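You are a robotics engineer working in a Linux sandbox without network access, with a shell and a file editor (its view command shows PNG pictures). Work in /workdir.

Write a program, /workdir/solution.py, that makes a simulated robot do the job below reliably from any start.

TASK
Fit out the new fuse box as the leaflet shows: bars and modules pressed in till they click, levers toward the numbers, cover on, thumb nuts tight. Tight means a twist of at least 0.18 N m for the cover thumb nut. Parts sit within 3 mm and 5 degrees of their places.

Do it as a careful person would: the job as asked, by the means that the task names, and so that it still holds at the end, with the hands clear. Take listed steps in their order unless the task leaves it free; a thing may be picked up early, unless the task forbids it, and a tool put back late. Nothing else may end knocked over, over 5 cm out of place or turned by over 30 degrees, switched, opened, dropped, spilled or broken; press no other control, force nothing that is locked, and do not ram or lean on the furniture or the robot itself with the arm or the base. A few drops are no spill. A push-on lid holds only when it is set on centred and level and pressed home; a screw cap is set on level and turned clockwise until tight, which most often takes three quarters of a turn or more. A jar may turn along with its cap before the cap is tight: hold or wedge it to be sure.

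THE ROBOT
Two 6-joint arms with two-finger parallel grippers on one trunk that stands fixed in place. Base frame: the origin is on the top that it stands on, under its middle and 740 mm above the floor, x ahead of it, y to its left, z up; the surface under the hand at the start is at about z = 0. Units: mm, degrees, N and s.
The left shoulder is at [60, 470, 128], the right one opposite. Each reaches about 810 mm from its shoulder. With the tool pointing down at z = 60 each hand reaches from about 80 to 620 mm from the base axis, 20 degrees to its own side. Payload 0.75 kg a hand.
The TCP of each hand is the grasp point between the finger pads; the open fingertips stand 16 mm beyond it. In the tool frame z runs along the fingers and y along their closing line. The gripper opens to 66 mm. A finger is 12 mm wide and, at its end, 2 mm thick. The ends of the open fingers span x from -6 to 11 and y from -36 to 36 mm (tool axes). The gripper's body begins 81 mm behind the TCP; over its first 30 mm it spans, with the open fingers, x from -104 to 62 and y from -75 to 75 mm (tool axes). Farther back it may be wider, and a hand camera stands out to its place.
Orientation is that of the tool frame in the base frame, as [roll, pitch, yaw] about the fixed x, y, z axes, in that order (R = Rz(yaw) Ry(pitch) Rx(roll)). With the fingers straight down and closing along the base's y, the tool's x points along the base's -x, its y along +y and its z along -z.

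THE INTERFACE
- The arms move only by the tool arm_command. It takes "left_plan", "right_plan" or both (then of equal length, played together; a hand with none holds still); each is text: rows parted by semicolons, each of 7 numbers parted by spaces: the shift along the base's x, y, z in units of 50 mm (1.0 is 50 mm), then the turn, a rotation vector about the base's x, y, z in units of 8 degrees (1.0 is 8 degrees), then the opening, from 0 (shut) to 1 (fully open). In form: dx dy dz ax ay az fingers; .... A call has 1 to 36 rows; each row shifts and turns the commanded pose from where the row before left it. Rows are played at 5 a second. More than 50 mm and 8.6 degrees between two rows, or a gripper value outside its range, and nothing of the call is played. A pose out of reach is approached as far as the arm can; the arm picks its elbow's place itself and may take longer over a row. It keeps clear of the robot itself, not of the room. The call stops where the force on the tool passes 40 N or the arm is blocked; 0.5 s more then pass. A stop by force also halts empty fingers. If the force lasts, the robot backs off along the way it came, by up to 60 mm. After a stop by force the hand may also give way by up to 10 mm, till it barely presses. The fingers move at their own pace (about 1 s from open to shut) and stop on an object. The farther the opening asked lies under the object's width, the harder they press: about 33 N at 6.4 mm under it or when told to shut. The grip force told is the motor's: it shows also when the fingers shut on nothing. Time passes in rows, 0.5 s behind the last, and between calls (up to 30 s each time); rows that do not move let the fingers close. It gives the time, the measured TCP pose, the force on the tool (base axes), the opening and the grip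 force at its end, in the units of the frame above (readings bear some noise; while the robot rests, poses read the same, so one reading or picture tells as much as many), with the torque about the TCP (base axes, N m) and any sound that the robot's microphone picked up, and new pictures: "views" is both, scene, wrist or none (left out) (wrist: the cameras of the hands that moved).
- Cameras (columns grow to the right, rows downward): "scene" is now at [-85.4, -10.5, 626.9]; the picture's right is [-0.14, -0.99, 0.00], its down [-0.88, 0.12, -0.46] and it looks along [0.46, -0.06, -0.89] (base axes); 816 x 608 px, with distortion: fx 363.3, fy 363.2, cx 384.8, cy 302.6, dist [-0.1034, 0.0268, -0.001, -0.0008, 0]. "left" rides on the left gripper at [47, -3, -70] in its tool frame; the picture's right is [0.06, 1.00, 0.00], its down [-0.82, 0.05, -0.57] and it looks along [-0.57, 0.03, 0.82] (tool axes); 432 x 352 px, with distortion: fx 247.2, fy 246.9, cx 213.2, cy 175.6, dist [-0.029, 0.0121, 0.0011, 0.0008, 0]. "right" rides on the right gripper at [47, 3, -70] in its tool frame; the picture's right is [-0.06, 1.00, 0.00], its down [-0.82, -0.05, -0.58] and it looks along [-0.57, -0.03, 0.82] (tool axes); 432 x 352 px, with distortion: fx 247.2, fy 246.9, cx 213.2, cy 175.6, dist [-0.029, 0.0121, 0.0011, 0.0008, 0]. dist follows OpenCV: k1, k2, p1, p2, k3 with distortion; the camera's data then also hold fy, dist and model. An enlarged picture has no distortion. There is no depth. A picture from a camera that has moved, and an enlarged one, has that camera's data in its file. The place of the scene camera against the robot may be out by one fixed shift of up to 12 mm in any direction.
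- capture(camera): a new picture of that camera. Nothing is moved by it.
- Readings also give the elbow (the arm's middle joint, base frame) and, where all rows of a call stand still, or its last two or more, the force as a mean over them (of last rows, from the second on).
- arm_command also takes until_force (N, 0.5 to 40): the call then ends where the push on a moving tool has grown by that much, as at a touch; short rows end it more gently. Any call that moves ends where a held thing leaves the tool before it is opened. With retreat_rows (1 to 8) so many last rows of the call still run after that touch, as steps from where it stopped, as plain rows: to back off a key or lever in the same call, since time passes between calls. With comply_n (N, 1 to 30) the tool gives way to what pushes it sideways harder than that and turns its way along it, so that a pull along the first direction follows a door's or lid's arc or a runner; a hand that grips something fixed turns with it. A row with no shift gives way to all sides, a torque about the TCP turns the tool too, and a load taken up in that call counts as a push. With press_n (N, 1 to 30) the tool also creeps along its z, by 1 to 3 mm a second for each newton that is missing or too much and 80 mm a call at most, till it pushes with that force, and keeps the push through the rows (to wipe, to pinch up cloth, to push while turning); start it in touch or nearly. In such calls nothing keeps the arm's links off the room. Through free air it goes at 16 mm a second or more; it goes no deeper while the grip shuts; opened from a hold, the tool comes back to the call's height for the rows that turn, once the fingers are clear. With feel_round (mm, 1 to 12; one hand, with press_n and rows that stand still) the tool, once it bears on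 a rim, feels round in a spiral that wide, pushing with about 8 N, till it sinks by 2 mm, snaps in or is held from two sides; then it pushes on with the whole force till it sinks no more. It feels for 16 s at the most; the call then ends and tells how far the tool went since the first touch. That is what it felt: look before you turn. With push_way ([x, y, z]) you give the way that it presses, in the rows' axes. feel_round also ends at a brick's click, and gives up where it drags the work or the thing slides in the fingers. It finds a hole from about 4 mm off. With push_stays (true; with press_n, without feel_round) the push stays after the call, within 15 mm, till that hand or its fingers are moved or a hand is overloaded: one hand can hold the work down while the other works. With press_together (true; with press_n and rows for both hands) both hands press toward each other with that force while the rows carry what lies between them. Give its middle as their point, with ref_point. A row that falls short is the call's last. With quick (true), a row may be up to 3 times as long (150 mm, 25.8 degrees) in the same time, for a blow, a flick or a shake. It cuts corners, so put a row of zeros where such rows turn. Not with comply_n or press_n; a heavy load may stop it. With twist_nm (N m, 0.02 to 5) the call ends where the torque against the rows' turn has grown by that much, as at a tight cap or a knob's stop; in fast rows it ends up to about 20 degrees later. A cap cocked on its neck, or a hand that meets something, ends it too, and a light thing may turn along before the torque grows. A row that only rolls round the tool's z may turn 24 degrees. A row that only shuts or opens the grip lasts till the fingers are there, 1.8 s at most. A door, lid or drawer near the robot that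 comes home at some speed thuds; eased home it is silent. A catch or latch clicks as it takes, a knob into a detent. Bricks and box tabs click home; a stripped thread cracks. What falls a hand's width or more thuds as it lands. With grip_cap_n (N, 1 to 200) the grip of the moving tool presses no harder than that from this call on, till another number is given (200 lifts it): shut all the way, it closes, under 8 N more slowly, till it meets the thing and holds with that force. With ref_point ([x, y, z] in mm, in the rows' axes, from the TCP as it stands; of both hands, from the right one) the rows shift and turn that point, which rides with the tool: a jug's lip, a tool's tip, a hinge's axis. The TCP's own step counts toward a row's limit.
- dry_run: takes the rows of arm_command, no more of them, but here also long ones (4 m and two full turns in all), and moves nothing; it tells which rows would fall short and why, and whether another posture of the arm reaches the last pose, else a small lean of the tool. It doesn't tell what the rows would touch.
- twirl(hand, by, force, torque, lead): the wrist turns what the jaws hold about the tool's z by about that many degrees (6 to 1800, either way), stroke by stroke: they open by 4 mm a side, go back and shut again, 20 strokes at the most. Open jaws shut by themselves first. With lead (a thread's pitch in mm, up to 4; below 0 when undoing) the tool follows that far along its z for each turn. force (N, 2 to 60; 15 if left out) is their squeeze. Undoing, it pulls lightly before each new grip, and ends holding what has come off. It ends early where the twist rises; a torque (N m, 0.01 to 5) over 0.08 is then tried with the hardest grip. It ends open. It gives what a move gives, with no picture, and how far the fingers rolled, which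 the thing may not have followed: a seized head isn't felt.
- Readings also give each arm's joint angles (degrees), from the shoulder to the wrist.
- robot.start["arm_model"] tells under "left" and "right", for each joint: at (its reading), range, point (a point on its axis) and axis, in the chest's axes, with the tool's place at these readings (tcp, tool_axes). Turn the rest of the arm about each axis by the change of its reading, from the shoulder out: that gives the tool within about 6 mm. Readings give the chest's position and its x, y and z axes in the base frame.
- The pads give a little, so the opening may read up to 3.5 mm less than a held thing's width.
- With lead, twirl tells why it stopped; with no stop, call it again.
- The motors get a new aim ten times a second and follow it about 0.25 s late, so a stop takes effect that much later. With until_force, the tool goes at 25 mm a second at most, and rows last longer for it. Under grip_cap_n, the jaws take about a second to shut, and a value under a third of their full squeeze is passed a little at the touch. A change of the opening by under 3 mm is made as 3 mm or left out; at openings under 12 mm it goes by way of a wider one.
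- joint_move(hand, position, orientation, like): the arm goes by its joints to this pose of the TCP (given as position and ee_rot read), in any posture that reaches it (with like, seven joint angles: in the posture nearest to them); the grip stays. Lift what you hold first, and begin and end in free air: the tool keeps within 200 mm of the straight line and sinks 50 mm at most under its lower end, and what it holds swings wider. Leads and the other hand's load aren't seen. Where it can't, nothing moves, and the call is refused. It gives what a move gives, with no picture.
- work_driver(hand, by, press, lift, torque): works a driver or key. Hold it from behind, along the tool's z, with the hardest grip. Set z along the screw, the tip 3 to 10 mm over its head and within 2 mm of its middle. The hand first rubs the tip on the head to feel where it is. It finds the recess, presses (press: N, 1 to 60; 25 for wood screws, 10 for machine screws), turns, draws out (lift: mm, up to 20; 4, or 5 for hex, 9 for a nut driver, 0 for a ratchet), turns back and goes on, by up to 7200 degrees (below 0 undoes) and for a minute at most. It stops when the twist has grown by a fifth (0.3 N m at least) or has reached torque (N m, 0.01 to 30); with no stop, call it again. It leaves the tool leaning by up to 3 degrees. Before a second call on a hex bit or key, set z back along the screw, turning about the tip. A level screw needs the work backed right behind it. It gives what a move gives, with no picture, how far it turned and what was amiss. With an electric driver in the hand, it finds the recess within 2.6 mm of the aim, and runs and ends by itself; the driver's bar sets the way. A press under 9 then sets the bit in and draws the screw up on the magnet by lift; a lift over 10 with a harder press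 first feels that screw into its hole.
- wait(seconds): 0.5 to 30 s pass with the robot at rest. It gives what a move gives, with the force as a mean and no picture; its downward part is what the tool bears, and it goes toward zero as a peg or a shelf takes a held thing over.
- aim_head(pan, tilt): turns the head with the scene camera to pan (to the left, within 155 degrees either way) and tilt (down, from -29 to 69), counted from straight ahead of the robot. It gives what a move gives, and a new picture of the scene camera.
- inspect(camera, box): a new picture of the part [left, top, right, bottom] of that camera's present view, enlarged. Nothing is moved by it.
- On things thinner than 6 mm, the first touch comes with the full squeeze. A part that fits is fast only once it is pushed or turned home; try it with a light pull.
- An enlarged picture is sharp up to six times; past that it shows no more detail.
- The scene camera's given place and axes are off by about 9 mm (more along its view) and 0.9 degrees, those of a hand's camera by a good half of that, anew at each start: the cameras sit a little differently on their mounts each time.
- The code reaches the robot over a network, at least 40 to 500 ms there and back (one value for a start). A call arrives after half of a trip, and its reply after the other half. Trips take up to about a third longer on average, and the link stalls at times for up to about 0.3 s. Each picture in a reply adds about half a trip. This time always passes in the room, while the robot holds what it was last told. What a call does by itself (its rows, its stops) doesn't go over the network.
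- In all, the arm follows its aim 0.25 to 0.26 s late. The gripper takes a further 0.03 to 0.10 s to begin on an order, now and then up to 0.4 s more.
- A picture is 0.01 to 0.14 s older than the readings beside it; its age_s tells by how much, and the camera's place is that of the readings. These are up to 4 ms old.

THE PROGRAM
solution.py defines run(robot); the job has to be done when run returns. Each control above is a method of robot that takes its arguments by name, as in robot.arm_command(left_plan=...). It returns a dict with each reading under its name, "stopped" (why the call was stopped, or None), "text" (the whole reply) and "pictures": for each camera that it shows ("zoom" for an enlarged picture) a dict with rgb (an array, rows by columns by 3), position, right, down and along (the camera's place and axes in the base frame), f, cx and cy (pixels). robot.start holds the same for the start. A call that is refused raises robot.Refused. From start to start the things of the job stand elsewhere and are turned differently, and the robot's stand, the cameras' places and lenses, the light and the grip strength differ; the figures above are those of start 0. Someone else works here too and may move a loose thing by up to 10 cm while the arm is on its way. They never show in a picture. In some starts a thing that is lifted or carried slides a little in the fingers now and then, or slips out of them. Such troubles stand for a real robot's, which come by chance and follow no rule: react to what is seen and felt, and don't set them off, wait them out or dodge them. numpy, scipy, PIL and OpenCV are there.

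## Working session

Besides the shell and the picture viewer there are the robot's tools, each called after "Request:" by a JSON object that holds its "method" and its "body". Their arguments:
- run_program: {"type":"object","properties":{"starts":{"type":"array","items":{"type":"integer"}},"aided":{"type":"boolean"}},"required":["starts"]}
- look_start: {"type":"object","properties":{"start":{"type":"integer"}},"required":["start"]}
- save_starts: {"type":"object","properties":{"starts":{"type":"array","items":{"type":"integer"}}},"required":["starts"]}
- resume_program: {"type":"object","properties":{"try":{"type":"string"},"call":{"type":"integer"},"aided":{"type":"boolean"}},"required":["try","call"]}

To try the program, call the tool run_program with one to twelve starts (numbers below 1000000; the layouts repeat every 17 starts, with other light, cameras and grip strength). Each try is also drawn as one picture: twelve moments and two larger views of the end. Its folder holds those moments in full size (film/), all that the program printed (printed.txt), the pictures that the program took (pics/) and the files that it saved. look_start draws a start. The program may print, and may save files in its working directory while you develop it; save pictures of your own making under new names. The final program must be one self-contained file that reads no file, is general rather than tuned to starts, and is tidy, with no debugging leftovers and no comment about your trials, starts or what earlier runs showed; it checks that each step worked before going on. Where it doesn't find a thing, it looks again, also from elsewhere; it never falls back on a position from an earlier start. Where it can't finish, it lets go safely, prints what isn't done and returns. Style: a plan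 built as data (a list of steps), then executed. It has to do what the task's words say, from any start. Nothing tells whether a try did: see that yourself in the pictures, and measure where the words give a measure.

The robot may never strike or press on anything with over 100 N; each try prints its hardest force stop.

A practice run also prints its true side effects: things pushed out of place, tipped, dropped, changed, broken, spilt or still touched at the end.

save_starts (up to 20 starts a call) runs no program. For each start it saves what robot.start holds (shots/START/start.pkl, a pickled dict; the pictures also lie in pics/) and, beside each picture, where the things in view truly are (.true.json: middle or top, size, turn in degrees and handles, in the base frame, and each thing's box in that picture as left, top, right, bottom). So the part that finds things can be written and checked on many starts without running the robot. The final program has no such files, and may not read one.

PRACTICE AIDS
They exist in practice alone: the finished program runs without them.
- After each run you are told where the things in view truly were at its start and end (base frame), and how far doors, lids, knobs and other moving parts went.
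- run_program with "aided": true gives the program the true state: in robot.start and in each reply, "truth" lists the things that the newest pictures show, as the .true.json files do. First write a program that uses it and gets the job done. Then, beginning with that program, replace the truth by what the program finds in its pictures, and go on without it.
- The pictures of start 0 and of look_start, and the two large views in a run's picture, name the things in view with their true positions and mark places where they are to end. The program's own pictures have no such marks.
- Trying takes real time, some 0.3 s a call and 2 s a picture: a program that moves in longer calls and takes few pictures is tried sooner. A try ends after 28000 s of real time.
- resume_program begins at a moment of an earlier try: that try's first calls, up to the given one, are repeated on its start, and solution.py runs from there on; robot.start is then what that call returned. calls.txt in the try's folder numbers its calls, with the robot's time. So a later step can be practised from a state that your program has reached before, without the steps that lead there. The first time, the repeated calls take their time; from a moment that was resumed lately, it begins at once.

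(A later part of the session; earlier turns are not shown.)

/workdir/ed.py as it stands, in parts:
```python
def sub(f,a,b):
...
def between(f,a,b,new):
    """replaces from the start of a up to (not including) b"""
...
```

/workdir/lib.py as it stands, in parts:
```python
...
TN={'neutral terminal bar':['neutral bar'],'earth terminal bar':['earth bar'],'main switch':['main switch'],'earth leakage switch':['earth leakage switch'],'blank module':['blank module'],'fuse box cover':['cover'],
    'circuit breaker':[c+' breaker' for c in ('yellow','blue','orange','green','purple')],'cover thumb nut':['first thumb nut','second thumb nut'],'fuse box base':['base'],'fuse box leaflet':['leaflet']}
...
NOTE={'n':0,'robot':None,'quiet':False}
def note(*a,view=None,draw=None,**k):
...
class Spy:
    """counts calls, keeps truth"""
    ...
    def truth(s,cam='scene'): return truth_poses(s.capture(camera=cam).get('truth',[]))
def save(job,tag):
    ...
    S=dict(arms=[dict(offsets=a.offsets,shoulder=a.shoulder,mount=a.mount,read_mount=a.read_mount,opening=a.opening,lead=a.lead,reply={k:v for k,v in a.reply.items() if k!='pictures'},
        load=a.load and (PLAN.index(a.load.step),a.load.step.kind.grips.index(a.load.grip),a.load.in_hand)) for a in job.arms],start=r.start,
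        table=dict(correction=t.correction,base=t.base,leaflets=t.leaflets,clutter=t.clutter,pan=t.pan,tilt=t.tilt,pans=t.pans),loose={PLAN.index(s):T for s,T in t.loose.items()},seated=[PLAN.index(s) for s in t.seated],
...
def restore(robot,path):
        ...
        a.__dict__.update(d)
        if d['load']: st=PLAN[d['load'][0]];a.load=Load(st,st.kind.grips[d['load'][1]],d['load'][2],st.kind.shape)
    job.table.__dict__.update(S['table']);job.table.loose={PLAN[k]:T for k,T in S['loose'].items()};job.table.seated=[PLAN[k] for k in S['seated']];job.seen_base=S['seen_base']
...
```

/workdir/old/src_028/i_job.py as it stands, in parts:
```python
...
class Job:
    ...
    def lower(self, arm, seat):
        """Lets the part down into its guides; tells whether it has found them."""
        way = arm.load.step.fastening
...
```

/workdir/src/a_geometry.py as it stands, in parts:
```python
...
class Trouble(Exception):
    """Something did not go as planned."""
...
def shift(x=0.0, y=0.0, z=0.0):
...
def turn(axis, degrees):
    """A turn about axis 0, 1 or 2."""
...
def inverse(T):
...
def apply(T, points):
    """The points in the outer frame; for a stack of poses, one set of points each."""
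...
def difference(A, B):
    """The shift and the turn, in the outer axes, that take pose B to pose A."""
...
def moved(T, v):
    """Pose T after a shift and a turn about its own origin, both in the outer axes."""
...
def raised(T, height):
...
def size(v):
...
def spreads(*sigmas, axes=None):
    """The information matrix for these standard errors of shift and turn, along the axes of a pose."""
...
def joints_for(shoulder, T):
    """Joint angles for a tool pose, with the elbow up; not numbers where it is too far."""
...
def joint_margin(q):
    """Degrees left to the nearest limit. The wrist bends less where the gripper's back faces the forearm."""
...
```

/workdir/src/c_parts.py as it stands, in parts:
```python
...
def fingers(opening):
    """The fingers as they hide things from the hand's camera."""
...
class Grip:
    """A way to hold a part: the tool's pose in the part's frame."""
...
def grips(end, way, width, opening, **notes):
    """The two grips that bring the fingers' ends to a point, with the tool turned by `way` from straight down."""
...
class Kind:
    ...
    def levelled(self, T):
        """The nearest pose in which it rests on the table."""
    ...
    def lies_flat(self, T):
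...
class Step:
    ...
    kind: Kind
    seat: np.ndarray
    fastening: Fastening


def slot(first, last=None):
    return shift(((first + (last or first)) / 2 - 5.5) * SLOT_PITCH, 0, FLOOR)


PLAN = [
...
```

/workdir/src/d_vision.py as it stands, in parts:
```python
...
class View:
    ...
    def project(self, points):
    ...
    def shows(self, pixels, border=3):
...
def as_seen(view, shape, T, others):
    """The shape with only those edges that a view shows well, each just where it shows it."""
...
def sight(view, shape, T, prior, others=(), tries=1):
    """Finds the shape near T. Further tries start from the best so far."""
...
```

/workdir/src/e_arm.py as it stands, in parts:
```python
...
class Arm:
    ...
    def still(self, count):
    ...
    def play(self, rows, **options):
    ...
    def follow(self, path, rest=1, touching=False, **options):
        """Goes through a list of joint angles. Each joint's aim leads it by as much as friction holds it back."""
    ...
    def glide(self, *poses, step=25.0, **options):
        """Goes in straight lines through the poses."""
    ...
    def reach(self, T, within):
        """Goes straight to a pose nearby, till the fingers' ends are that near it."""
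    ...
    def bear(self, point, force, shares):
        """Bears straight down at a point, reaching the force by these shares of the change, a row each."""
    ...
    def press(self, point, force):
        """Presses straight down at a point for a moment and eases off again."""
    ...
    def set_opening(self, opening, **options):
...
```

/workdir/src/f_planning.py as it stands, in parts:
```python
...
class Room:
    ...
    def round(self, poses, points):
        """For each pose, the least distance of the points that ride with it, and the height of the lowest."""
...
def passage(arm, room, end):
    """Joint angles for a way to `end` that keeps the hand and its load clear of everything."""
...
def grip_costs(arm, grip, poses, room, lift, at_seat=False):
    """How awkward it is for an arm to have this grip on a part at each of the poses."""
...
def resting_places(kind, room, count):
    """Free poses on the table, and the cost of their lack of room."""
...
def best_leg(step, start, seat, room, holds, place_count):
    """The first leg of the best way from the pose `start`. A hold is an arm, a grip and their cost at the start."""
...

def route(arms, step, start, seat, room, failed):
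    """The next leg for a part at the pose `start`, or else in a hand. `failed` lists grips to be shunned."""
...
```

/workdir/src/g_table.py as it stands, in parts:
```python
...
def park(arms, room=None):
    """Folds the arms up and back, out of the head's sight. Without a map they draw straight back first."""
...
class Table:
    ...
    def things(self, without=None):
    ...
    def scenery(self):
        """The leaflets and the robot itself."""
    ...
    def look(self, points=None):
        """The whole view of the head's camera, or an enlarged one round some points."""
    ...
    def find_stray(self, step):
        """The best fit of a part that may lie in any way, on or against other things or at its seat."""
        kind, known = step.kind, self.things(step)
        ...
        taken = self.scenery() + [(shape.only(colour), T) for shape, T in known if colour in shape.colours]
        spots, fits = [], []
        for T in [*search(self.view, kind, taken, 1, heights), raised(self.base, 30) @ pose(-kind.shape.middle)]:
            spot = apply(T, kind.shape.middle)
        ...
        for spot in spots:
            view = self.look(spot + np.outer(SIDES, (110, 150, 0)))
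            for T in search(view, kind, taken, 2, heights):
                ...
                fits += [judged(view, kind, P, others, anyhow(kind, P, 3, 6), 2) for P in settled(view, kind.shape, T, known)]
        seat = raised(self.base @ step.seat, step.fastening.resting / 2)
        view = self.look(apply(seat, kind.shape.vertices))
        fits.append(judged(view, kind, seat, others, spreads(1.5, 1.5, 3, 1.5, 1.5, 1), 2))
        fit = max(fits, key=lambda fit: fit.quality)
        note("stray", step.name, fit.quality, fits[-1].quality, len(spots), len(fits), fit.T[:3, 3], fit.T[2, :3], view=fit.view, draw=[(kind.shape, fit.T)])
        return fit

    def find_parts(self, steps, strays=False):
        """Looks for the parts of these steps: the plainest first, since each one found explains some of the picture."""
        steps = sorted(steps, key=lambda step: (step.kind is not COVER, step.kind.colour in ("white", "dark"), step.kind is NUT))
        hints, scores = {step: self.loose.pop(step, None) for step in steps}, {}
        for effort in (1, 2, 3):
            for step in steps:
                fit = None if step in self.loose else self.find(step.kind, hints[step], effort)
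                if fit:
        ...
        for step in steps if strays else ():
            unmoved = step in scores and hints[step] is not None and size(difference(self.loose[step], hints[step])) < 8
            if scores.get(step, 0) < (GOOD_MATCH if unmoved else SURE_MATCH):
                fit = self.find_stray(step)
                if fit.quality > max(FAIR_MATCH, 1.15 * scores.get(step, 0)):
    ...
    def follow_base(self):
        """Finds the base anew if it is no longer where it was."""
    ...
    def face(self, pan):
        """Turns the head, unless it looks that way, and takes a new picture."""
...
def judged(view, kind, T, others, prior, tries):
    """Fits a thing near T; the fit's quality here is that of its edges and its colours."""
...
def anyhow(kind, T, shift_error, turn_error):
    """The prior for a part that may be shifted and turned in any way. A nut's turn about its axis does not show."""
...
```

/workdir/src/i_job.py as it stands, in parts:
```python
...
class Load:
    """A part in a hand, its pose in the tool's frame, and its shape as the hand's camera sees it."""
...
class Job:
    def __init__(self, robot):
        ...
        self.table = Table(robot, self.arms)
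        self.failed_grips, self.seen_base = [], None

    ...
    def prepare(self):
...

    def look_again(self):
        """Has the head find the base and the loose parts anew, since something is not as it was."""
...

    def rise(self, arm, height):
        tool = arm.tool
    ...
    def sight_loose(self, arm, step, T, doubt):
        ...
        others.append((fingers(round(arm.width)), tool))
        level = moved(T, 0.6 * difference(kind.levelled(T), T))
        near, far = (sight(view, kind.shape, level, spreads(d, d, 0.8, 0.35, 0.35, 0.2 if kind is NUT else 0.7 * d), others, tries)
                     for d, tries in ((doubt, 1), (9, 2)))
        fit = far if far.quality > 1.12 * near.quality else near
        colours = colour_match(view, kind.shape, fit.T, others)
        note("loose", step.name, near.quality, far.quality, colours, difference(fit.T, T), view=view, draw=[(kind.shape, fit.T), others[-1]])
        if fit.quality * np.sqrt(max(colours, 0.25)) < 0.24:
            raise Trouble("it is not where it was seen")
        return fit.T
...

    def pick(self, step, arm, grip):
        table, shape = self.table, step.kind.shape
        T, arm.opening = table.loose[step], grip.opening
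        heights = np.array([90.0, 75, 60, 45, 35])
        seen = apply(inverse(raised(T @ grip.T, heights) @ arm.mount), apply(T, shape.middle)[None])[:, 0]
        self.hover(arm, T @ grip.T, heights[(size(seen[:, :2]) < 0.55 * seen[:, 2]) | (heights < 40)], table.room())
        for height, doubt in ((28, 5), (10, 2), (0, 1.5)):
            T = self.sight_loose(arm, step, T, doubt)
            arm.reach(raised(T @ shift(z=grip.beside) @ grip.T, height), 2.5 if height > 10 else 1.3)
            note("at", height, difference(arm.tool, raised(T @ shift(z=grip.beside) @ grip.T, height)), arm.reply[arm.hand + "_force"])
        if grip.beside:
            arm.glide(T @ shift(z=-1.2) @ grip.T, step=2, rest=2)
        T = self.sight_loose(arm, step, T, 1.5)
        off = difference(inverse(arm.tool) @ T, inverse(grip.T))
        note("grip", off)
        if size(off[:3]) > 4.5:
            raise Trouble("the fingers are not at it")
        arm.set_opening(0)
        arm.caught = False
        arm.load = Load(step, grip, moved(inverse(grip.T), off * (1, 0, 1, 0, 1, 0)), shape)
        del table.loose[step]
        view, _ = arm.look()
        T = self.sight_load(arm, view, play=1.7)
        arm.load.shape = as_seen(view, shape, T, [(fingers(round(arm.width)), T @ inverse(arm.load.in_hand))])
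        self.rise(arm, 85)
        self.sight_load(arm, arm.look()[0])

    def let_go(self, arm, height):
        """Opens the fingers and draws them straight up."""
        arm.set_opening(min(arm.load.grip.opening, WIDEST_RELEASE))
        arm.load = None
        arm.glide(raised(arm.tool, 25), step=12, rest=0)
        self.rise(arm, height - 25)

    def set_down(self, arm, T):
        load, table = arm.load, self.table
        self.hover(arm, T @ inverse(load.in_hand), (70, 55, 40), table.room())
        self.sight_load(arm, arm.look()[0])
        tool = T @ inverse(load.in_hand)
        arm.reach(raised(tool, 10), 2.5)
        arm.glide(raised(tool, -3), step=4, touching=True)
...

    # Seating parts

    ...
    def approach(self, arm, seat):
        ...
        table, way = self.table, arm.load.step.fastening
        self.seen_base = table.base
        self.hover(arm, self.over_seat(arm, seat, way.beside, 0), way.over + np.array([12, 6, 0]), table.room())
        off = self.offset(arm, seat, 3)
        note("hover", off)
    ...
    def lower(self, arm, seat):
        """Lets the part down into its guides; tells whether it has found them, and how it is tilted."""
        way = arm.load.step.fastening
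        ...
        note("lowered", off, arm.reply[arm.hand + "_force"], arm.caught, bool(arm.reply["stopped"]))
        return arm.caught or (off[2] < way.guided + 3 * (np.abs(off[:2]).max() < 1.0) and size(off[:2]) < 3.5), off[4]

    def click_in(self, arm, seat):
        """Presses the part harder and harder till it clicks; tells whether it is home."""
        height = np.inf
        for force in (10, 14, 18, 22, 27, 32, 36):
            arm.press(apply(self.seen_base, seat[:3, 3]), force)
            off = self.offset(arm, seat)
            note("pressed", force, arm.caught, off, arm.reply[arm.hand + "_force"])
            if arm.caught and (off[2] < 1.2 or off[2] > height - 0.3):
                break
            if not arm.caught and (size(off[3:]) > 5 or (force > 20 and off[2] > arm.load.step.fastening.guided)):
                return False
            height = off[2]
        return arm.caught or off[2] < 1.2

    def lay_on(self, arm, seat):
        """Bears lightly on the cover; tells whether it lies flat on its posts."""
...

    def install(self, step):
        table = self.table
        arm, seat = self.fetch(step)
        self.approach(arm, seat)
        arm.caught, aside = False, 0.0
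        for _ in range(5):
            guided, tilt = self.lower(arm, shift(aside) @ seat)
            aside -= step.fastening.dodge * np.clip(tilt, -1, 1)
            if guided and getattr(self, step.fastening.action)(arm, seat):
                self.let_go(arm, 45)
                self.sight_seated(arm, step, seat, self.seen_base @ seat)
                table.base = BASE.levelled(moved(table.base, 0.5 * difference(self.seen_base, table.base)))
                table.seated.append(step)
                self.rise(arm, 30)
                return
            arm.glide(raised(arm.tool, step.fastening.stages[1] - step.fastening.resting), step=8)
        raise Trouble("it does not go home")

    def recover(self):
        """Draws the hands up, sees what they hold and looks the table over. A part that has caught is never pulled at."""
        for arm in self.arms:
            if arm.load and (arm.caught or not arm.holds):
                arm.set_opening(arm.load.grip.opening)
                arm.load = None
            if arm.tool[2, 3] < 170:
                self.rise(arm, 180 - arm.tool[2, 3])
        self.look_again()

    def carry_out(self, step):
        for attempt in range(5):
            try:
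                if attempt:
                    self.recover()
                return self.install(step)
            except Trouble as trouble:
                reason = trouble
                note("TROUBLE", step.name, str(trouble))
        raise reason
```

```bash
cd /workdir; cat > /tmp/e2.py <<'EOF'
from ed import *
sub('g','''        seat = raised(self.base @ step.seat, step.fastening.resting / 2)
        view = self.look(apply(seat, kind.shape.vertices))
        fits.append(judged(view, kind, seat, others, spreads(1.5, 1.5, 3, 1.5, 1.5, 1), 2))
        fit = max(fits, key=lambda fit: fit.quality)
        note("stray", step.name, fit.quality, fits[-1].quality, len(spots), len(fits), fit.T[:3, 3], fit.T[2, :3], view=fit.view, draw=[(kind.shape, fit.T)])
        return fit
''','''        fit = max(fits, key=lambda fit: fit.quality)
        note("stray", step.name, fit.quality, len(spots), len(fits), fit.T[:3, 3], fit.T[2, :3], view=fit.view, draw=[(kind.shape, fit.T)])
        return fit

    def find_at_seat(self, step):
        seat = raised(self.base @ step.seat, step.fastening.resting / 2)
        view = self.look(apply(seat, step.kind.shape.vertices))
        fit = judged(view, step.kind, seat, self.things(step) + self.scenery(), spreads(1.5, 1.5, 3, 1.5, 1.5, 1), 2)
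        note("seat?", step.name, fit.quality, difference(inverse(self.base) @ fit.T, step.seat), view=view, draw=[(step.kind.shape, fit.T)])
        return fit
''')
sub('g','''on or against other things or at its seat."""''','''on or against other things."""''')
sub('g','''        spots, fits = [], []
''','''        spots, fits = [], [NO_FIT]
''')
sub('g','''np.outer(SIDES, (110, 150, 0)))''','''np.outer(SIDES, (1, 1.35, 0)) * max(110, 0.65 * kind.shape.span))''')
sub('g','''            unmoved = step in scores and hints[step] is not None and size(difference(self.loose[step], hints[step])) < 8
            if scores.get(step, 0) < (GOOD_MATCH if unmoved else SURE_MATCH):
''','''            hint = hints[step]
            unmoved = step in scores and hint is not None and size(difference(self.loose[step], hint)) < 8
            in_view = hint is None or self.view.shows(self.view.project(hint[:3, 3]), 25)
            if in_view and scores.get(step, 0) < (GOOD_MATCH if unmoved else SURE_MATCH):
''')
sub('c','''    seat: np.ndarray
    fastening: Fastening
''','''    seat: np.ndarray
    fastening: Fastening

    def within_guides(self, T):
        """Whether the part, at this pose on the base, only has to be fastened."""
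        off = min(difference(T, self.seat @ turn(2, np.array(self.kind.symmetries, float))), key=size)
        return size(off[:2]) < 3.5 and off[2] < self.fastening.guided + 1 and size(off[3:]) < 18
''')
sub('i','''self.failed_grips, self.seen_base = [], None''','''self.failed_grips, self.seen_base = [], None''')
between('i','    def look_again(self):','    def rise(','''    def look_again(self, step, caught):
        """Has the head find the base and the loose parts anew, since something is not as it was."""
        table, held = self.table, [arm.load.step for arm in self.arms if arm.load]
        park(self.arms, table.room())
        table.face(table.pans[0])
        before = table.loose.pop(step, None)
        table.follow_base()
        wanted = [other for other in PLAN if other not in table.seated + held]
        there = NO_FIT if held else table.find_at_seat(step)
        if caught or there.quality > GOOD_MATCH:
            table.loose[step] = there.T if there.quality > GOOD_MATCH else table.base @ step.seat
            wanted.remove(step)
        elif before is not None:
            table.loose[step] = before
        for pan in table.pans:
            table.face(pan)
            table.find_parts(wanted, strays=True)
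            wanted = [other for other in wanted if other not in table.loose]
            note("again", pan, [step.name for step in wanted], view=table.view, draw=table.things())
            if not wanted:
                break

    # Moving parts

    def hover(self, arm, tools, room):
        """Goes to the first of these poses that the arm can reach."""
        park([other for other in self.arms if other is not arm], room)
        postures = joints_for(arm.shoulder, tools)
        margins = joint_margin(postures)
        if margins.max() < -2:
            raise Trouble("the place is out of reach")
        arm.follow(passage(arm, room, postures[np.argmax(margins >= min(2, margins.max()))]), 2)

''')
sub('i','''        level = moved(T, 0.6 * difference(kind.levelled(T), T))
        near, far = (sight(view, kind.shape, level, spreads(d, d, 0.8, 0.35, 0.35, 0.2 if kind is NUT else 0.7 * d), others, tries)
                     for d, tries in ((doubt, 1), (9, 2)))
        fit = far if far.quality > 1.12 * near.quality else near
''','''        if kind.lies_flat(T):
            level, upright_nut = moved(T, 0.6 * difference(kind.levelled(T), T)), kind is NUT and abs(T[2, 2]) > 0.5
            near, far = (sight(view, kind.shape, level, spreads(d, d, 0.8, 0.35, 0.35, 0.2 if upright_nut else 0.7 * d), others, tries)
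                         for d, tries in ((doubt, 1), (9, 2)))
        else:
            near, far = (sight(view, kind.shape, T, anyhow(kind, T, 0.7 * d, d), others, 2) for d in (doubt, 9))
        fit = far if far.quality > 1.12 * near.quality else near
''')
between('i','    def pick(self','    # Seating parts','''    def pick(self, step, arm, grip):
        """Closes the fingers on a loose part, unless it turns out to lie otherwise than the grip was chosen for."""
        table, kind, shape = self.table, step.kind, step.kind.shape
        planned, arm.opening = table.loose[step], grip.opening
        tools = grip.before(planned, np.array([40.0, 34] if grip.spare else [90.0, 75, 60, 45, 35]))
        seen = apply(inverse(tools @ arm.mount), apply(planned, shape.middle)[None])[:, 0]
        in_view = np.r_[size(seen[:-1, :2]) < 0.55 * seen[:-1, 2], True]
        self.hover(arm, tools[in_view], table.room())
        T = self.sight_loose(arm, step, planned, 5)
        table.loose[step] = kind.levelled(T) if kind.lies_flat(T) else T
        if size(difference(T, planned)) > 8:
            return False
        self.failed_grips.append(grip)
        for distance, doubt in ((28, 2), (10, 1.5), (0, 1.5)):
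            arm.reach(grip.before(T, distance), 2.5 if distance > 10 else 1.3)
            note("at", distance, difference(arm.tool, grip.before(T, distance)), arm.reply[arm.hand + "_force"])
            if grip.beside and not distance:
                arm.glide(T @ shift(z=-1.2) @ grip.T, step=2, rest=2)
            T = self.sight_loose(arm, step, T, doubt)
        off = difference(inverse(arm.tool) @ T, inverse(grip.T))
        note("grip", off)
        if size(off[:3]) > 4.5:
            raise Trouble("the fingers are not at it")
        arm.set_opening(0)
        arm.load, arm.caught = Load(step, grip, moved(inverse(grip.T), off * (1, 0, 1, 0, 1, 0)), shape), False
        del table.loose[step]
        view, _ = arm.look()
        T = self.sight_load(arm, view, [(table.box, table.base)], 1.7 if kind.lies_flat(T) else 3)
        arm.load.shape = as_seen(view, shape, T, [(fingers(round(arm.width)), T @ inverse(arm.load.in_hand))])
        self.failed_grips.pop()
        return True

    def let_go(self, arm, height):
        """Opens the fingers and draws them off the part."""
        grip = arm.load.grip
        arm.set_opening(min(grip.opening, WIDEST_RELEASE))
        arm.load = None
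        arm.glide(arm.tool @ shift(z=-35) if grip.spare else raised(arm.tool, 25), step=12, rest=0)
        self.rise(arm, height - 25)

    def set_down(self, arm, T):
        load, table = arm.load, self.table
        self.hover(arm, raised(T @ inverse(load.in_hand), np.array([70.0, 55, 40])), table.room())
        self.sight_load(arm, arm.look()[0])
        tool = T @ inverse(load.in_hand)
        arm.reach(raised(tool, 10), 2.5)
        arm.glide(raised(tool, -3), step=4, touching=True)
        note("down", difference(arm.tool, tool), arm.reply[arm.hand + "_force"])
        arm.bear(apply(arm.tool, FINGER_END), 1.0, (0.5, 1))
        table.loose[load.step] = T
        self.let_go(arm, 35)
        table.loose[load.step] = load.step.kind.levelled(self.sight_loose(arm, load.step, T, 3))
        self.rise(arm, 45)

    def fetch(self, step):
        """Brings the part, by way of other places if need be, into a hand that can seat it.

        Gives the arm, the seat on the base, and whether the part sits in its guides already."""
        table = self.table
        for _ in range(9):
            held, start, seat = any(arm.load for arm in self.arms), table.loose.get(step), table.base @ step.seat
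            if not held and start is None:
                raise Trouble("it is not found")
            guided = not held and step.within_guides(inverse(table.base) @ start)
            if guided:
                leg = seating_leg(self.arms, step, seat, table.room(step))
                table.loose[step] = raised(leg.to, start[2, 3] - seat[2, 3])
            else:
                leg = route(self.arms, step, start, seat, table.room(step), self.failed_grips)
            note("leg", step.name, leg.arm.hand, held or (leg.grip.spare and ("spare", leg.grip.width)) or step.kind.grips.index(leg.grip), leg.cost, leg.final, guided, leg.to[:3, 3], leg.to[2, :3])
            if not held and not self.pick(step, leg.arm, leg.grip):
                continue
            if not held and not guided:
                self.rise(leg.arm, 85)
                self.sight_load(leg.arm, leg.arm.look()[0])
            if leg.final:
                return leg.arm, inverse(table.base) @ leg.to, guided
            self.set_down(leg.arm, leg.to)
        raise Trouble("it does not get nearer to its seat")

''')
sub('i','''        self.seen_base = table.base
        self.hover(arm, self.over_seat(arm, seat, way.beside, 0), way.over + np.array([12, 6, 0]), table.room())
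''','''        self.hover(arm, self.over_seat(arm, seat, way.beside, way.over + np.array([12.0, 6, 0])), table.room())
''')
between('i','    def click_in(','    def lay_on(','''    def click_in(self, arm, seat):
        """Presses the part harder and harder till it clicks; tells whether it is home."""
        height = np.inf
        for force in (10, 14, 18, 22, 27, 32, 36):
            arm.press(apply(self.seen_base, seat[:3, 3]), force)
            off = self.offset(arm, seat)
            note("pressed", force, arm.caught, off, arm.reply[arm.hand + "_force"])
            if arm.caught and (off[2] < 1.2 or height - 0.3 < off[2] < 2.5):
                return True
            if not arm.caught and (size(off[3:]) > 5 or (force > 20 and off[2] > arm.load.step.fastening.guided)):
                return False
            height = off[2]
        return off[2] < 1.2

''')
sub('i','''        if fit.quality * np.sqrt(max(colours, 0.25)) < 0.24:
            raise Trouble("it is not at its seat")''','''        if fit.quality * np.sqrt(max(colours, 0.25)) < 0.24 or not step.within_guides(inverse(self.seen_base) @ fit.T):
            raise Trouble("it is not at its seat")''')
between('i','    def install(',None,'''    def install(self, step):
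        table, way, aside = self.table, step.fastening, 0.0
        arm, seat, guided = self.fetch(step)
        self.seen_base = table.base
        if guided:
            arm.caught = step in self.caught
            self.offset(arm, seat, 3)
        else:
            self.approach(arm, seat)
            arm.caught = False
            guided, _ = self.lower(arm, seat)
        for _ in range(5):
            if guided and getattr(self, way.action)(arm, seat):
                return self.leave(arm, seat)
            if arm.caught:
                break
            aside -= way.dodge * np.clip(difference(inverse(self.seen_base) @ arm.tool @ arm.load.in_hand, seat)[4], -1, 1)
            arm.glide(raised(arm.tool, way.stages[1] - way.resting), step=8)
            guided = self.lower(arm, shift(aside) @ seat)
        raise Trouble("it does not go home")

    def leave(self, arm, seat):
        """Lets go of a fastened part and sees that it stays home."""
        table, step = self.table, arm.load.step
        self.caught += [step] * arm.caught
        self.let_go(arm, 45)
        off = difference(inverse(self.seen_base) @ self.sight_seated(arm, step, seat, self.seen_base @ seat), seat)
        if off[2] > 2.8:
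            raise Trouble("it stands proud of its seat")
        table.base = BASE.levelled(moved(table.base, 0.5 * difference(self.seen_base, table.base)))
        table.seated.append(step)
        self.rise(arm, 30)

    def withdraw(self):
        """Draws the hands up. A part that has caught is let go of, never pulled at; tells whether there was one."""
        caught = [arm.load.step for arm in self.arms if arm.load and arm.caught and arm.holds]
        self.caught += caught
        for arm in self.arms:
            if arm.load and (arm.caught or not arm.holds):
                arm.set_opening(min(arm.load.grip.opening, WIDEST_RELEASE))
                arm.load = None
            if arm.tool[2, 3] < 170:
                self.rise(arm, 180 - arm.tool[2, 3])
        return bool(caught)

    def carry_out(self, step):
        for attempt in range(8):
            try:
                if attempt:
                    self.look_again(step, self.withdraw())
                return self.install(step)
            except (Trouble, self.robot.Refused) as trouble:
                reason = trouble
                note("TROUBLE", step.name, str(trouble))
        raise Trouble(f"the {step.name} is not fitted: {reason}")

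    def finish(self):
        """Sets down what is still held and draws the hands clear."""
        self.withdraw()
        for arm in self.arms:
            if arm.load:
                room, grip = self.table.room(), replace(arm.load.grip, T=inverse(arm.load.in_hand))
                places, cramped = resting_places(arm.load.step.kind, room, 1200)
                self.set_down(arm, places[np.argmin(grip_costs(arm, grip, places, room, 70) + cramped)])
        park(self.arms, self.table.room())


def run(robot):
    job = Job(robot)
    try:
        job.prepare()
        for step in PLAN:
            job.carry_out(step)
    except (Trouble, robot.Refused) as trouble:
        print(f"Stopped: {trouble}. Not done: {', '.join(step.name for step in PLAN if step not in job.table.seated)}.")
    try:
        job.finish()
    except (Trouble, robot.Refused) as trouble:
        print(f"The hands are not parked: {trouble}.")
''')
sub('i','''            guided, _ = self.lower(arm, seat)''','''            guided = self.lower(arm, seat)''')
sub('i','''tells whether it has found them, and how it is tilted."""''','''tells whether it has found them."""''')
sub('i','''and size(off[:2]) < 3.5), off[4]''','''and size(off[:2]) < 3.5)''')
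sub('i','''self.failed_grips, self.seen_base = [], None''','''self.failed_grips, self.caught, self.seen_base = [], [], None''')
sub('f','''def route(arms''','''def seating_leg(arms, step, seat, room):
    """The best arm and grip for a part that sits at its seat already."""
    return best_leg(step, seat, seat, room, [(arm, grip, 0.0) for arm, grip in itertools.product(arms, step.kind.grips)], 0)


def route(arms''')
EOF
PYTHONPATH=. python /tmp/e2.py
cat > dev_drop.py <<'EOF'
import sys; sys.path.insert(0,'/workdir')
from lib import *
import traceback,resource
class DropJob(Job):
    """dev: lets each part fall once, somewhere on its way"""
    dropped=[]
    def approach(self,arm,seat):
        st=arm.load.step;t=self.table
        if st not in self.dropped:
            self.dropped.append(st);rng=np.random.default_rng()
            for _ in range(50):
                off=rng.uniform((-130,-110,0),(130,110,50))*(0.3 if st.kind is COVER else 1)
                T=moved(t.base@shift(*off)@raised(seat,st.fastening.over+12+(20 if st.kind.shape.high[2]<30 else 0)),np.r_[0,0,0,rng.normal(0,1,3)*((12,12,25) if st.kind is not COVER else (3,3,8))])
                tool=T@inverse(arm.load.in_hand)
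                if joint_margin(joints_for(arm.shoulder,tool))>5 and t.room().round(T[None],st.kind.shape.cloud)[0][0]>8: break
            self.hover(arm,tool[None],t.room());arm.set_opening(66);arm.play(arm.still(3));arm.set_opening(0)
            tr=[(x['name'],x['centre'],x['tilt']) for x in self.robot.capture(camera='scene').get('truth',[]) if st.name in TN.get(x['name'],[]) and size(np.array(x['centre'][:2])-T[:2,3])<200]
            note('DROP',st.name,off,tr if len(tr)<3 else [x for x in tr if abs(x[1][2]-61)>1.5 or x[2]>3])
            raise Trouble('dropped')
        return super().approach(arm,seat)
    def look_again(self,step,caught):
        save(self,'pre%d'%NOTE['robot'].calls)
        super().look_again(step,caught)
def run(robot):
    robot=Spy(robot);t0=time.time()
    try:
        job=DropJob(robot);job.prepare();save(job,'prep')
        for k,st in enumerate(PLAN):
            job.carry_out(st);save(job,str(k))
            t=robot.truth()
            if 'base' in t and st.name in t: note('TRUTH',st.name,difference(inverse(t['base'])@t[st.name],st.seat),t['base'][:2,3])
        job.finish();print('DONE')
    except Exception: note('FAILED',traceback.format_exc());print(traceback.format_exc()[-200:])
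    print('cpu %.0f real %.0f MB %d'%(time.process_time(),time.time()-t0,resource.getrusage(0).ru_maxrss//1000))
EOF
python - <<'EOF'
s=open('/workdir/lib.py').read()
s=s.replace("load=a.load and (PLAN.index(a.load.step),a.load.step.kind.grips.index(a.load.grip),a.load.in_hand))","caught=a.caught,load=a.load and (PLAN.index(a.load.step),vars(a.load.grip),a.load.in_hand))")
s=s.replace("Load(st,st.kind.grips[d['load'][1]],","Load(st,Grip(**d['load'][1]),")
open('/workdir/lib.py','w').write(s)
EOF
python u3.py '(0,0,0,0,0)'; grep -h ' pressed ' runs/02[89]*/log.txt | grep True | awk '{print $5}' | sort | uniq -c;  grep -h ' on seat ' runs/02[89]*/log.txt | grep -v nut | sed 's/.*\[//;s/\]//' | awk '{print $3}' | sort -n | awk '{a[NR]=$1} END{print a[1],a[int(NR/2)],a[NR-3],a[NR-2],a[NR-1],a[NR],NR}'
```

```text
     16 14
     18 18
     22 22
      4 27
      2 32
      1 36
-1. 0.4 2. 2.2 2.5 3. 61Traceback (most recent call last):
  File "/workdir/u3.py", line 8, in <module>
    f=t.find(BASE,effort=2);out='%d base %.2f %.0f '%(s,f.quality,size(difference(f.T,P['base'])[3:]))
  File "/workdir/src/g_table.py", line 95, in find
    fit = max([fit, *map(tried, search(self.view, kind, taken, effort))], key=rank)
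                                ~~~~~~^^^^^^^^^^^^^^^^^^^^^^^^^^^^^^^^
  File "/workdir/src/d_vision.py", line 380, in search
    tried = middles @ from_vector(moves) @ inverse(middles) @ poses[:, None]
                      ~~~~~~~~~~~^^^^^^^
  File "/workdir/src/a_geometry.py", line 63, in from_vector
    return pose(v[..., :3], Rotation.from_rotvec(v[..., 3:], degrees=True).as_matrix())
                            ~~~~~~~~~~~~~~~~~~~~^^^^^^^^^^^^^^^^^^^^^^^^^^
  File "scipy/spatial/transform/_rotation.pyx", line 1280, in scipy.spatial.transform._rotation.Rotation.from_rotvec
ValueError: Expected `rot_vec` to have shape (3,) or (N, 3), got (160, 16, 3)
```

```bash
cd /workdir && wc -l src/*.py lib.py dev_*.py && cat src/a_geometry.py src/b_shapes.py
```

```text
   155 src/a_geometry.py
   159 src/b_shapes.py
   278 src/c_parts.py
   383 src/d_vision.py
   156 src/e_arm.py
   189 src/f_planning.py
   227 src/g_table.py
    87 src/h_calibration.py
   420 src/i_job.py
    84 lib.py
    34 dev_drop.py
    13 dev_full.py
  2185 total
"""Fits out the fuse box: terminal bars, modules, cover and thumb nuts.

The job is a list of steps (PLAN). For each step the part is found by matching its shape with the pictures, brought
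to its seat by as few grips as its pose and the arms' reach allow, lined up under the hand's camera and fastened.
Lengths are in millimetres and angles in degrees.
"""
import copy
import itertools
from dataclasses import dataclass, field, replace
from functools import cached_property, lru_cache

import cv2
import numpy as np
from scipy.optimize import least_squares
from scipy.spatial import ConvexHull
from scipy.spatial.transform import Rotation

RANDOM = np.random.default_rng(0)


class Trouble(Exception):
    """Something did not go as planned."""


# ---------------------------------------------------------------------------
# Poses: 4 x 4 matrices, or stacks of them
# ---------------------------------------------------------------------------

def pose(position=(0, 0, 0), rotation=None):
    T = np.zeros(np.shape(position)[:-1] + (4, 4)) + np.eye(4)
    T[..., :3, 3] = position
    if rotation is not None:
        T[..., :3, :3] = rotation
    return T


def shift(x=0.0, y=0.0, z=0.0):
    return pose(np.stack(np.broadcast_arrays(x, y, z), -1))


def turn(axis, degrees):
    """A turn about axis 0, 1 or 2."""
    angle, i, j = np.radians(degrees), (axis + 1) % 3, (axis + 2) % 3
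    T = np.zeros(np.shape(angle) + (4, 4)) + np.eye(4)
    T[..., i, i] = T[..., j, j] = np.cos(angle)
    T[..., j, i], T[..., i, j] = np.sin(angle), -np.sin(angle)
    return T


def inverse(T):
    return np.linalg.inv(T)


def apply(T, points):
    """The points in the outer frame; for a stack of poses, one set of points each."""
    origin = T[..., None, :3, 3] if T.ndim > 2 else T[:3, 3]
    return np.asarray(points, float) @ np.swapaxes(T[..., :3, :3], -1, -2) + origin


def from_vector(v):
    """The pose with shift v[:3] and rotation vector v[3:]."""
    v = np.asarray(v, float)
    return pose(v[..., :3], Rotation.from_rotvec(v[..., 3:], degrees=True).as_matrix())


def difference(A, B):
    """The shift and the turn, in the outer axes, that take pose B to pose A."""
    between = Rotation.from_matrix(A[..., :3, :3] @ np.swapaxes(B[..., :3, :3], -1, -2))
    return np.concatenate([A[..., :3, 3] - B[..., :3, 3], between.as_rotvec(degrees=True)], -1)


def moved(T, v):
    """Pose T after a shift and a turn about its own origin, both in the outer axes."""
    step = from_vector(v)
    return pose(T[..., :3, 3] + step[..., :3, 3], step[..., :3, :3] @ T[..., :3, :3])


def raised(T, height):
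    return shift(z=height) @ T


def size(v):
    return np.linalg.norm(v, axis=-1)


def unit(v):
    return v / (size(v)[..., None] + 1e-12)


def spreads(*sigmas, axes=None):
    """The information matrix for these standard errors of shift and turn, along the axes of a pose."""
    R = np.kron(np.eye(2), np.eye(3) if axes is None else axes[:3, :3])
    return R @ np.diag(1.0 / np.square(sigmas)) @ R.T


def evenly(shift_error, turn_error):
    return spreads(*[shift_error] * 3, *[turn_error] * 3)


def swayed(centre, T, information):
    """The covariance of the pose T when it moves with a frame at `centre`, whose pose is known that well."""
    lever = np.eye(6)
    lever[:3, 3:] = np.radians(np.cross(np.eye(3), T[:3, 3] - centre)).T
    return lever @ np.linalg.inv(information) @ lever.T


DOWN = turn(1, 180)

# ---------------------------------------------------------------------------
# Arm kinematics. Joints: waist, shoulder, elbow, forearm roll, wrist, hand roll
# ---------------------------------------------------------------------------

SHOULDERS = {"left": np.array([60.0, 470.0, 128.0]), "right": np.array([60.0, -470.0, 128.0])}
UPPER_ARM, ELBOW_OFFSET, FOREARM, HAND_LENGTH = 300.0, 60.0, 300.0, 199.7
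JOINT_AXES = (2, 1, 1, 2, 1, 2)
JOINT_LOW = np.array([-150.0, -75.0, 20.0, -115.0, 18.0, -168.0])
JOINT_HIGH = np.array([150.0, 70.0, 160.0, 115.0, 122.0, 168.0])


def joint_frames(shoulder, q):
    """Frames after each of the six joints, and the tool's."""
    q = np.moveaxis(np.asarray(q, float), -1, 0)
    steps = [pose(shoulder) @ turn(2, q[0]), turn(1, q[1]), shift(ELBOW_OFFSET, 0, UPPER_ARM) @ turn(1, q[2]),
             turn(2, q[3]), shift(z=FOREARM) @ turn(1, q[4]), turn(2, q[5]), shift(z=HAND_LENGTH)]
    return list(itertools.accumulate(steps, np.matmul))


def tool_pose(shoulder, q):
    return joint_frames(shoulder, q)[-1]


def joints_for(shoulder, T):
    """Joint angles for a tool pose, with the elbow up; not numbers where it is too far."""
    wrist = T[..., :3, 3] - HAND_LENGTH * T[..., :3, 2] - shoulder
    upper, far = np.hypot(UPPER_ARM, ELBOW_OFFSET), size(wrist)
    line = np.arctan2(size(wrist[..., :2]), wrist[..., 2])
    with np.errstate(invalid="ignore"):
        first = line - np.arccos((upper ** 2 + far ** 2 - FOREARM ** 2) / (2 * upper * far))
        second = line + np.arccos((FOREARM ** 2 + far ** 2 - upper ** 2) / (2 * FOREARM * far))
    waist, lift = np.arctan2(wrist[..., 1], wrist[..., 0]), first - np.arctan2(ELBOW_OFFSET, UPPER_ARM)
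    M = turn(1, -np.degrees(second)) @ turn(2, -np.degrees(waist)) @ T
    return np.degrees(np.stack([waist, lift, second - lift, np.arctan2(M[..., 1, 2], M[..., 0, 2]),
                                np.arccos(np.clip(M[..., 2, 2], -1, 1)), np.arctan2(M[..., 2, 1], -M[..., 2, 0])], -1))


def joint_margin(q):
    """Degrees left to the nearest limit. The wrist bends less where the gripper's back faces the forearm."""
    folded = JOINT_HIGH[4] - 0.45 * (np.abs(q[..., 5]) - 125.0) - q[..., 4]
    return np.nan_to_num(np.minimum(np.minimum(q - JOINT_LOW, JOINT_HIGH - q).min(-1), folded), nan=-1e3)


def wrist_reach(q):
    """The level distance from the shoulder to the wrist."""
    lift, forearm = np.radians(q[..., 1]), np.radians(q[..., 1] + q[..., 2])
    return UPPER_ARM * np.sin(lift) + ELBOW_OFFSET * np.cos(lift) + FOREARM * np.sin(forearm)


# ---------------------------------------------------------------------------
# Shapes: rigid things made of convex, coloured pieces
# ---------------------------------------------------------------------------

COLOURS = {"table": (178, 140, 98), "wood": (156, 116, 79), "white": (218, 216, 211), "grey": (189, 184, 177),
           "floor": (162, 157, 153), "steel": (124, 123, 120), "copper": (140, 90, 64), "brass": (170, 130, 55),
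           "dark": (54, 52, 51), "red": (196, 62, 58), "yellow": (221, 190, 77), "blue": (68, 106, 176),
           "orange": (210, 124, 60), "green": (90, 152, 79), "purple": (122, 82, 154), "slate": (160, 165, 174)}
COLOUR_NAMES = list(COLOURS)


def loft(colour, *levels):
    """A convex piece through rectangles (x0, x1, y0, y1, z)."""
    return np.array([(x, y, z) for x0, x1, y0, y1, z in levels for x in (x0, x1) for y in (y0, y1)], float), colour


def block(colour, x0, x1, y0, y1, z0, z1):
    return loft(colour, (x0, x1, y0, y1, z0), (x0, x1, y0, y1, z1))


def rod(colour, x, y, radius, z0, z1, sides=16):
    angles = np.linspace(0, 2 * np.pi, sides, endpoint=False)
    return np.array([(x + radius * np.cos(a), y + radius * np.sin(a), z) for a in angles for z in (z0, z1)]), colour


def frame(colour, x, y, outer, inner, z0, z1):
    """Four blocks round an opening; outer and inner are half lengths and half widths."""
    (a, b), (c, d) = outer, inner
    return [block(colour, x - a, x + a, y - b, y - d, z0, z1), block(colour, x - a, x + a, y + d, y + b, z0, z1),
            block(colour, x - a, x - c, y - d, y + d, z0, z1), block(colour, x + c, x + a, y - d, y + d, z0, z1)]


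class Shape:
    """Planes for ray casting, and samples of the edges and faces for matching with pictures."""

    def __init__(self, pieces, spacing=2.0):
        self.pieces, self.spacing = pieces, spacing
        self.vertices = np.vstack([vertices for vertices, _ in pieces])
        self.low, self.high = self.vertices.min(0), self.vertices.max(0)
        self.middle, self.span = (self.low + self.high) / 2, size(self.high - self.low)
        self.hulls = [ConvexHull(vertices) for vertices, _ in pieces]
        planes = [np.unique(hull.equations.round(4) + 0.0, axis=0) for hull in self.hulls]
        self.planes = np.vstack(planes).astype(np.float32)
        self.first_plane = np.cumsum([0] + [len(p) for p in planes[:-1]])
        self.plane_piece = np.repeat(np.arange(len(planes)), [len(p) for p in planes])
        self.colours = np.array([COLOUR_NAMES.index(colour) for _, colour in pieces])

    def only(self, colour):
        return Shape([piece for piece, own in zip(self.pieces, self.colours) if own == colour])

    def gaps(self, points):
        """For each point and piece, how far the point lies outside it (negative inside)."""
        heights = np.asarray(points, np.float32) @ self.planes[:, :3].T + self.planes[:, 3]
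        return np.maximum.reduceat(heights, self.first_plane, axis=1)

    def piece_at(self, points):
        gaps = self.gaps(points)
        return np.where(gaps.min(1) < 0, gaps.argmin(1), -1)

    def cast(self, origin, rays):
        """Where rays first meet the shape, in ray lengths (inf for a miss), and on which plane."""
        rays = np.asarray(rays, np.float32)
        depth, plane = np.full(len(rays), np.inf), np.zeros(len(rays), int)
        with np.errstate(divide="ignore", invalid="ignore"):
            ends = (np.array([self.low, self.high])[:, None] - origin) / rays
        near = np.flatnonzero(np.maximum(ends.min(0).max(1), 0) <= ends.max(0).min(1) + 1e-4)
        if len(near):
            rate = self.planes[:, :3] @ rays[near].T
            rate[np.abs(rate) < 1e-6] = 1e-6
            reach = -(self.planes[:, :3] @ np.float32(origin) + self.planes[:, 3])[:, None] / rate
            inward, outward = np.where(rate < 0, reach, np.float32(0)), np.where(rate > 0, reach, np.float32(np.inf))
            spans = list(zip(self.first_plane, [*self.first_plane[1:], len(self.planes)]))
            enter = np.array([inward[a:b].max(0) for a, b in spans])
            enter[enter >= np.array([outward[a:b].min(0) for a, b in spans])] = np.inf
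            depth[near] = enter.min(0)
            plane[near] = np.where(self.plane_piece[:, None] == enter.argmin(0), inward, -1).argmax(0)
        return depth, plane

    def sees(self, eye, points):
        """Which points on the shape are in sight from the eye."""
        return self.cast(eye, points - eye)[0] > 1.0 - 0.8 / size(points - eye)

    @cached_property
    def cloud(self):
        """Points all over the surface, for telling how near the shape comes to other things."""
        spacing = max(self.spacing, self.span / 22)
        points = [self.vertices]
        for hull in self.hulls:
            for a, b, c in hull.points[hull.simplices]:
                count = int(max(size(b - a), size(c - a), size(c - b)) / spacing * 1.5) + 1
                points.append([a + (i * (b - a) + j * (c - a)) / count for i in range(count + 1) for j in range(count + 1 - i)])
        points = np.vstack(points)
        return points[np.unique(np.floor(points / spacing), axis=0, return_index=True)[1]]

    @cached_property
    def edges(self):
        """Points on the edges, their directions and the normals of the two faces that meet there."""
        rows = []
        for index, hull in enumerate(self.hulls):
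            for a, b in zip(np.repeat(np.arange(len(hull.neighbors)), 3), hull.neighbors.ravel()):
                if a < b and size(hull.equations[a] - hull.equations[b]) > 1e-3:
                    start, end = hull.points[np.intersect1d(hull.simplices[a], hull.simplices[b])]
                    count = max(1, round(size(end - start) / self.spacing))
                    rows += [(index, *start + (end - start) * (k + 0.5) / count, *unit(end - start),
                              *hull.equations[a, :3], *hull.equations[b, :3]) for k in range(count)]
        piece, points, ways, first, second = np.split(np.array(rows), [1, 4, 7, 10], axis=1)
        cosine = np.sum(first * second, 1, keepdims=True)
        over_first = self.piece_at(points + 0.3 * unit(first * cosine - second) + 0.05 * first)
        over_second = self.piece_at(points + 0.3 * unit(second * cosine - first) + 0.05 * second)
        other = np.maximum(over_first, over_second)
        seam = (other >= 0) & (self.colours[other] == self.colours[piece[:, 0].astype(int)])
        keep = ((over_first < 0) | (over_second < 0)) & ~seam
        return points[keep], ways[keep], np.stack([first, second], 1)[keep]

    def edges_seen(self, eye, index):
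        """Which of these edge samples show as an outline or a crease from the eye."""
        points, normals = self.edges[0][index], self.edges[2][index]
        facing = np.einsum("nij,nj->ni", normals, eye - points)
        sharp = np.sum(normals[:, 0] * normals[:, 1], 1) < 0.9
        seen = (facing.max(1) > 0) & ((facing.min(1) <= 0) | sharp)
        seen[seen] = self.sees(eye, points[seen])
        return seen

    @cached_property
    def sketch(self):
        """What shows of the shape from each of many directions."""
        heights, angles = np.linspace(-0.99, 0.99, 120), np.arange(120) * np.pi * (3 - np.sqrt(5))
        directions = np.c_[np.sqrt(1 - heights ** 2)[:, None] * np.c_[np.cos(angles), np.sin(angles)], heights]
        points, ways, _ = self.edges
        sides = []
        for eye in self.middle + max(3 * self.span, 600) * directions:
            rays = RANDOM.uniform(self.low, self.high, (500, 3)) - eye
            depth, plane = self.cast(eye, rays)
            hit = np.flatnonzero(np.isfinite(depth))
            colours = self.colours[self.plane_piece[plane]]
            share = np.bincount(colours[hit])[colours[hit]] ** -0.5
            faces = RANDOM.choice(hit, 60, p=share / share.sum())
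            edges = np.arange(len(points))[::1 + len(points) // 400]
            edges = edges[self.edges_seen(eye, edges)]
            across = unit(np.cross(ways[edges], points[edges] - eye)) * (4 + self.span / 80)
            beside = np.vstack([points[edges] + across, points[edges] - across])
            beside = beside[np.isinf(self.cast(eye, beside - eye)[0])]
            edges = edges[np.linspace(0, len(edges) - 1, 70).astype(int)]
            sides.append((eye + rays[faces] * depth[faces, None], colours[faces], points[edges], ways[edges],
                          beside[np.linspace(0, len(beside) - 1, 30).astype(int)]))
        return Sketch(directions, *map(np.array, zip(*sides)))


@dataclass
class Sketch:
    """For each direction: points on the faces, points on the edges, and points just outside the outline."""
    directions: np.ndarray
    face_points: np.ndarray
    face_colours: np.ndarray
    edge_points: np.ndarray
    edge_ways: np.ndarray
    halo_points: np.ndarray
```

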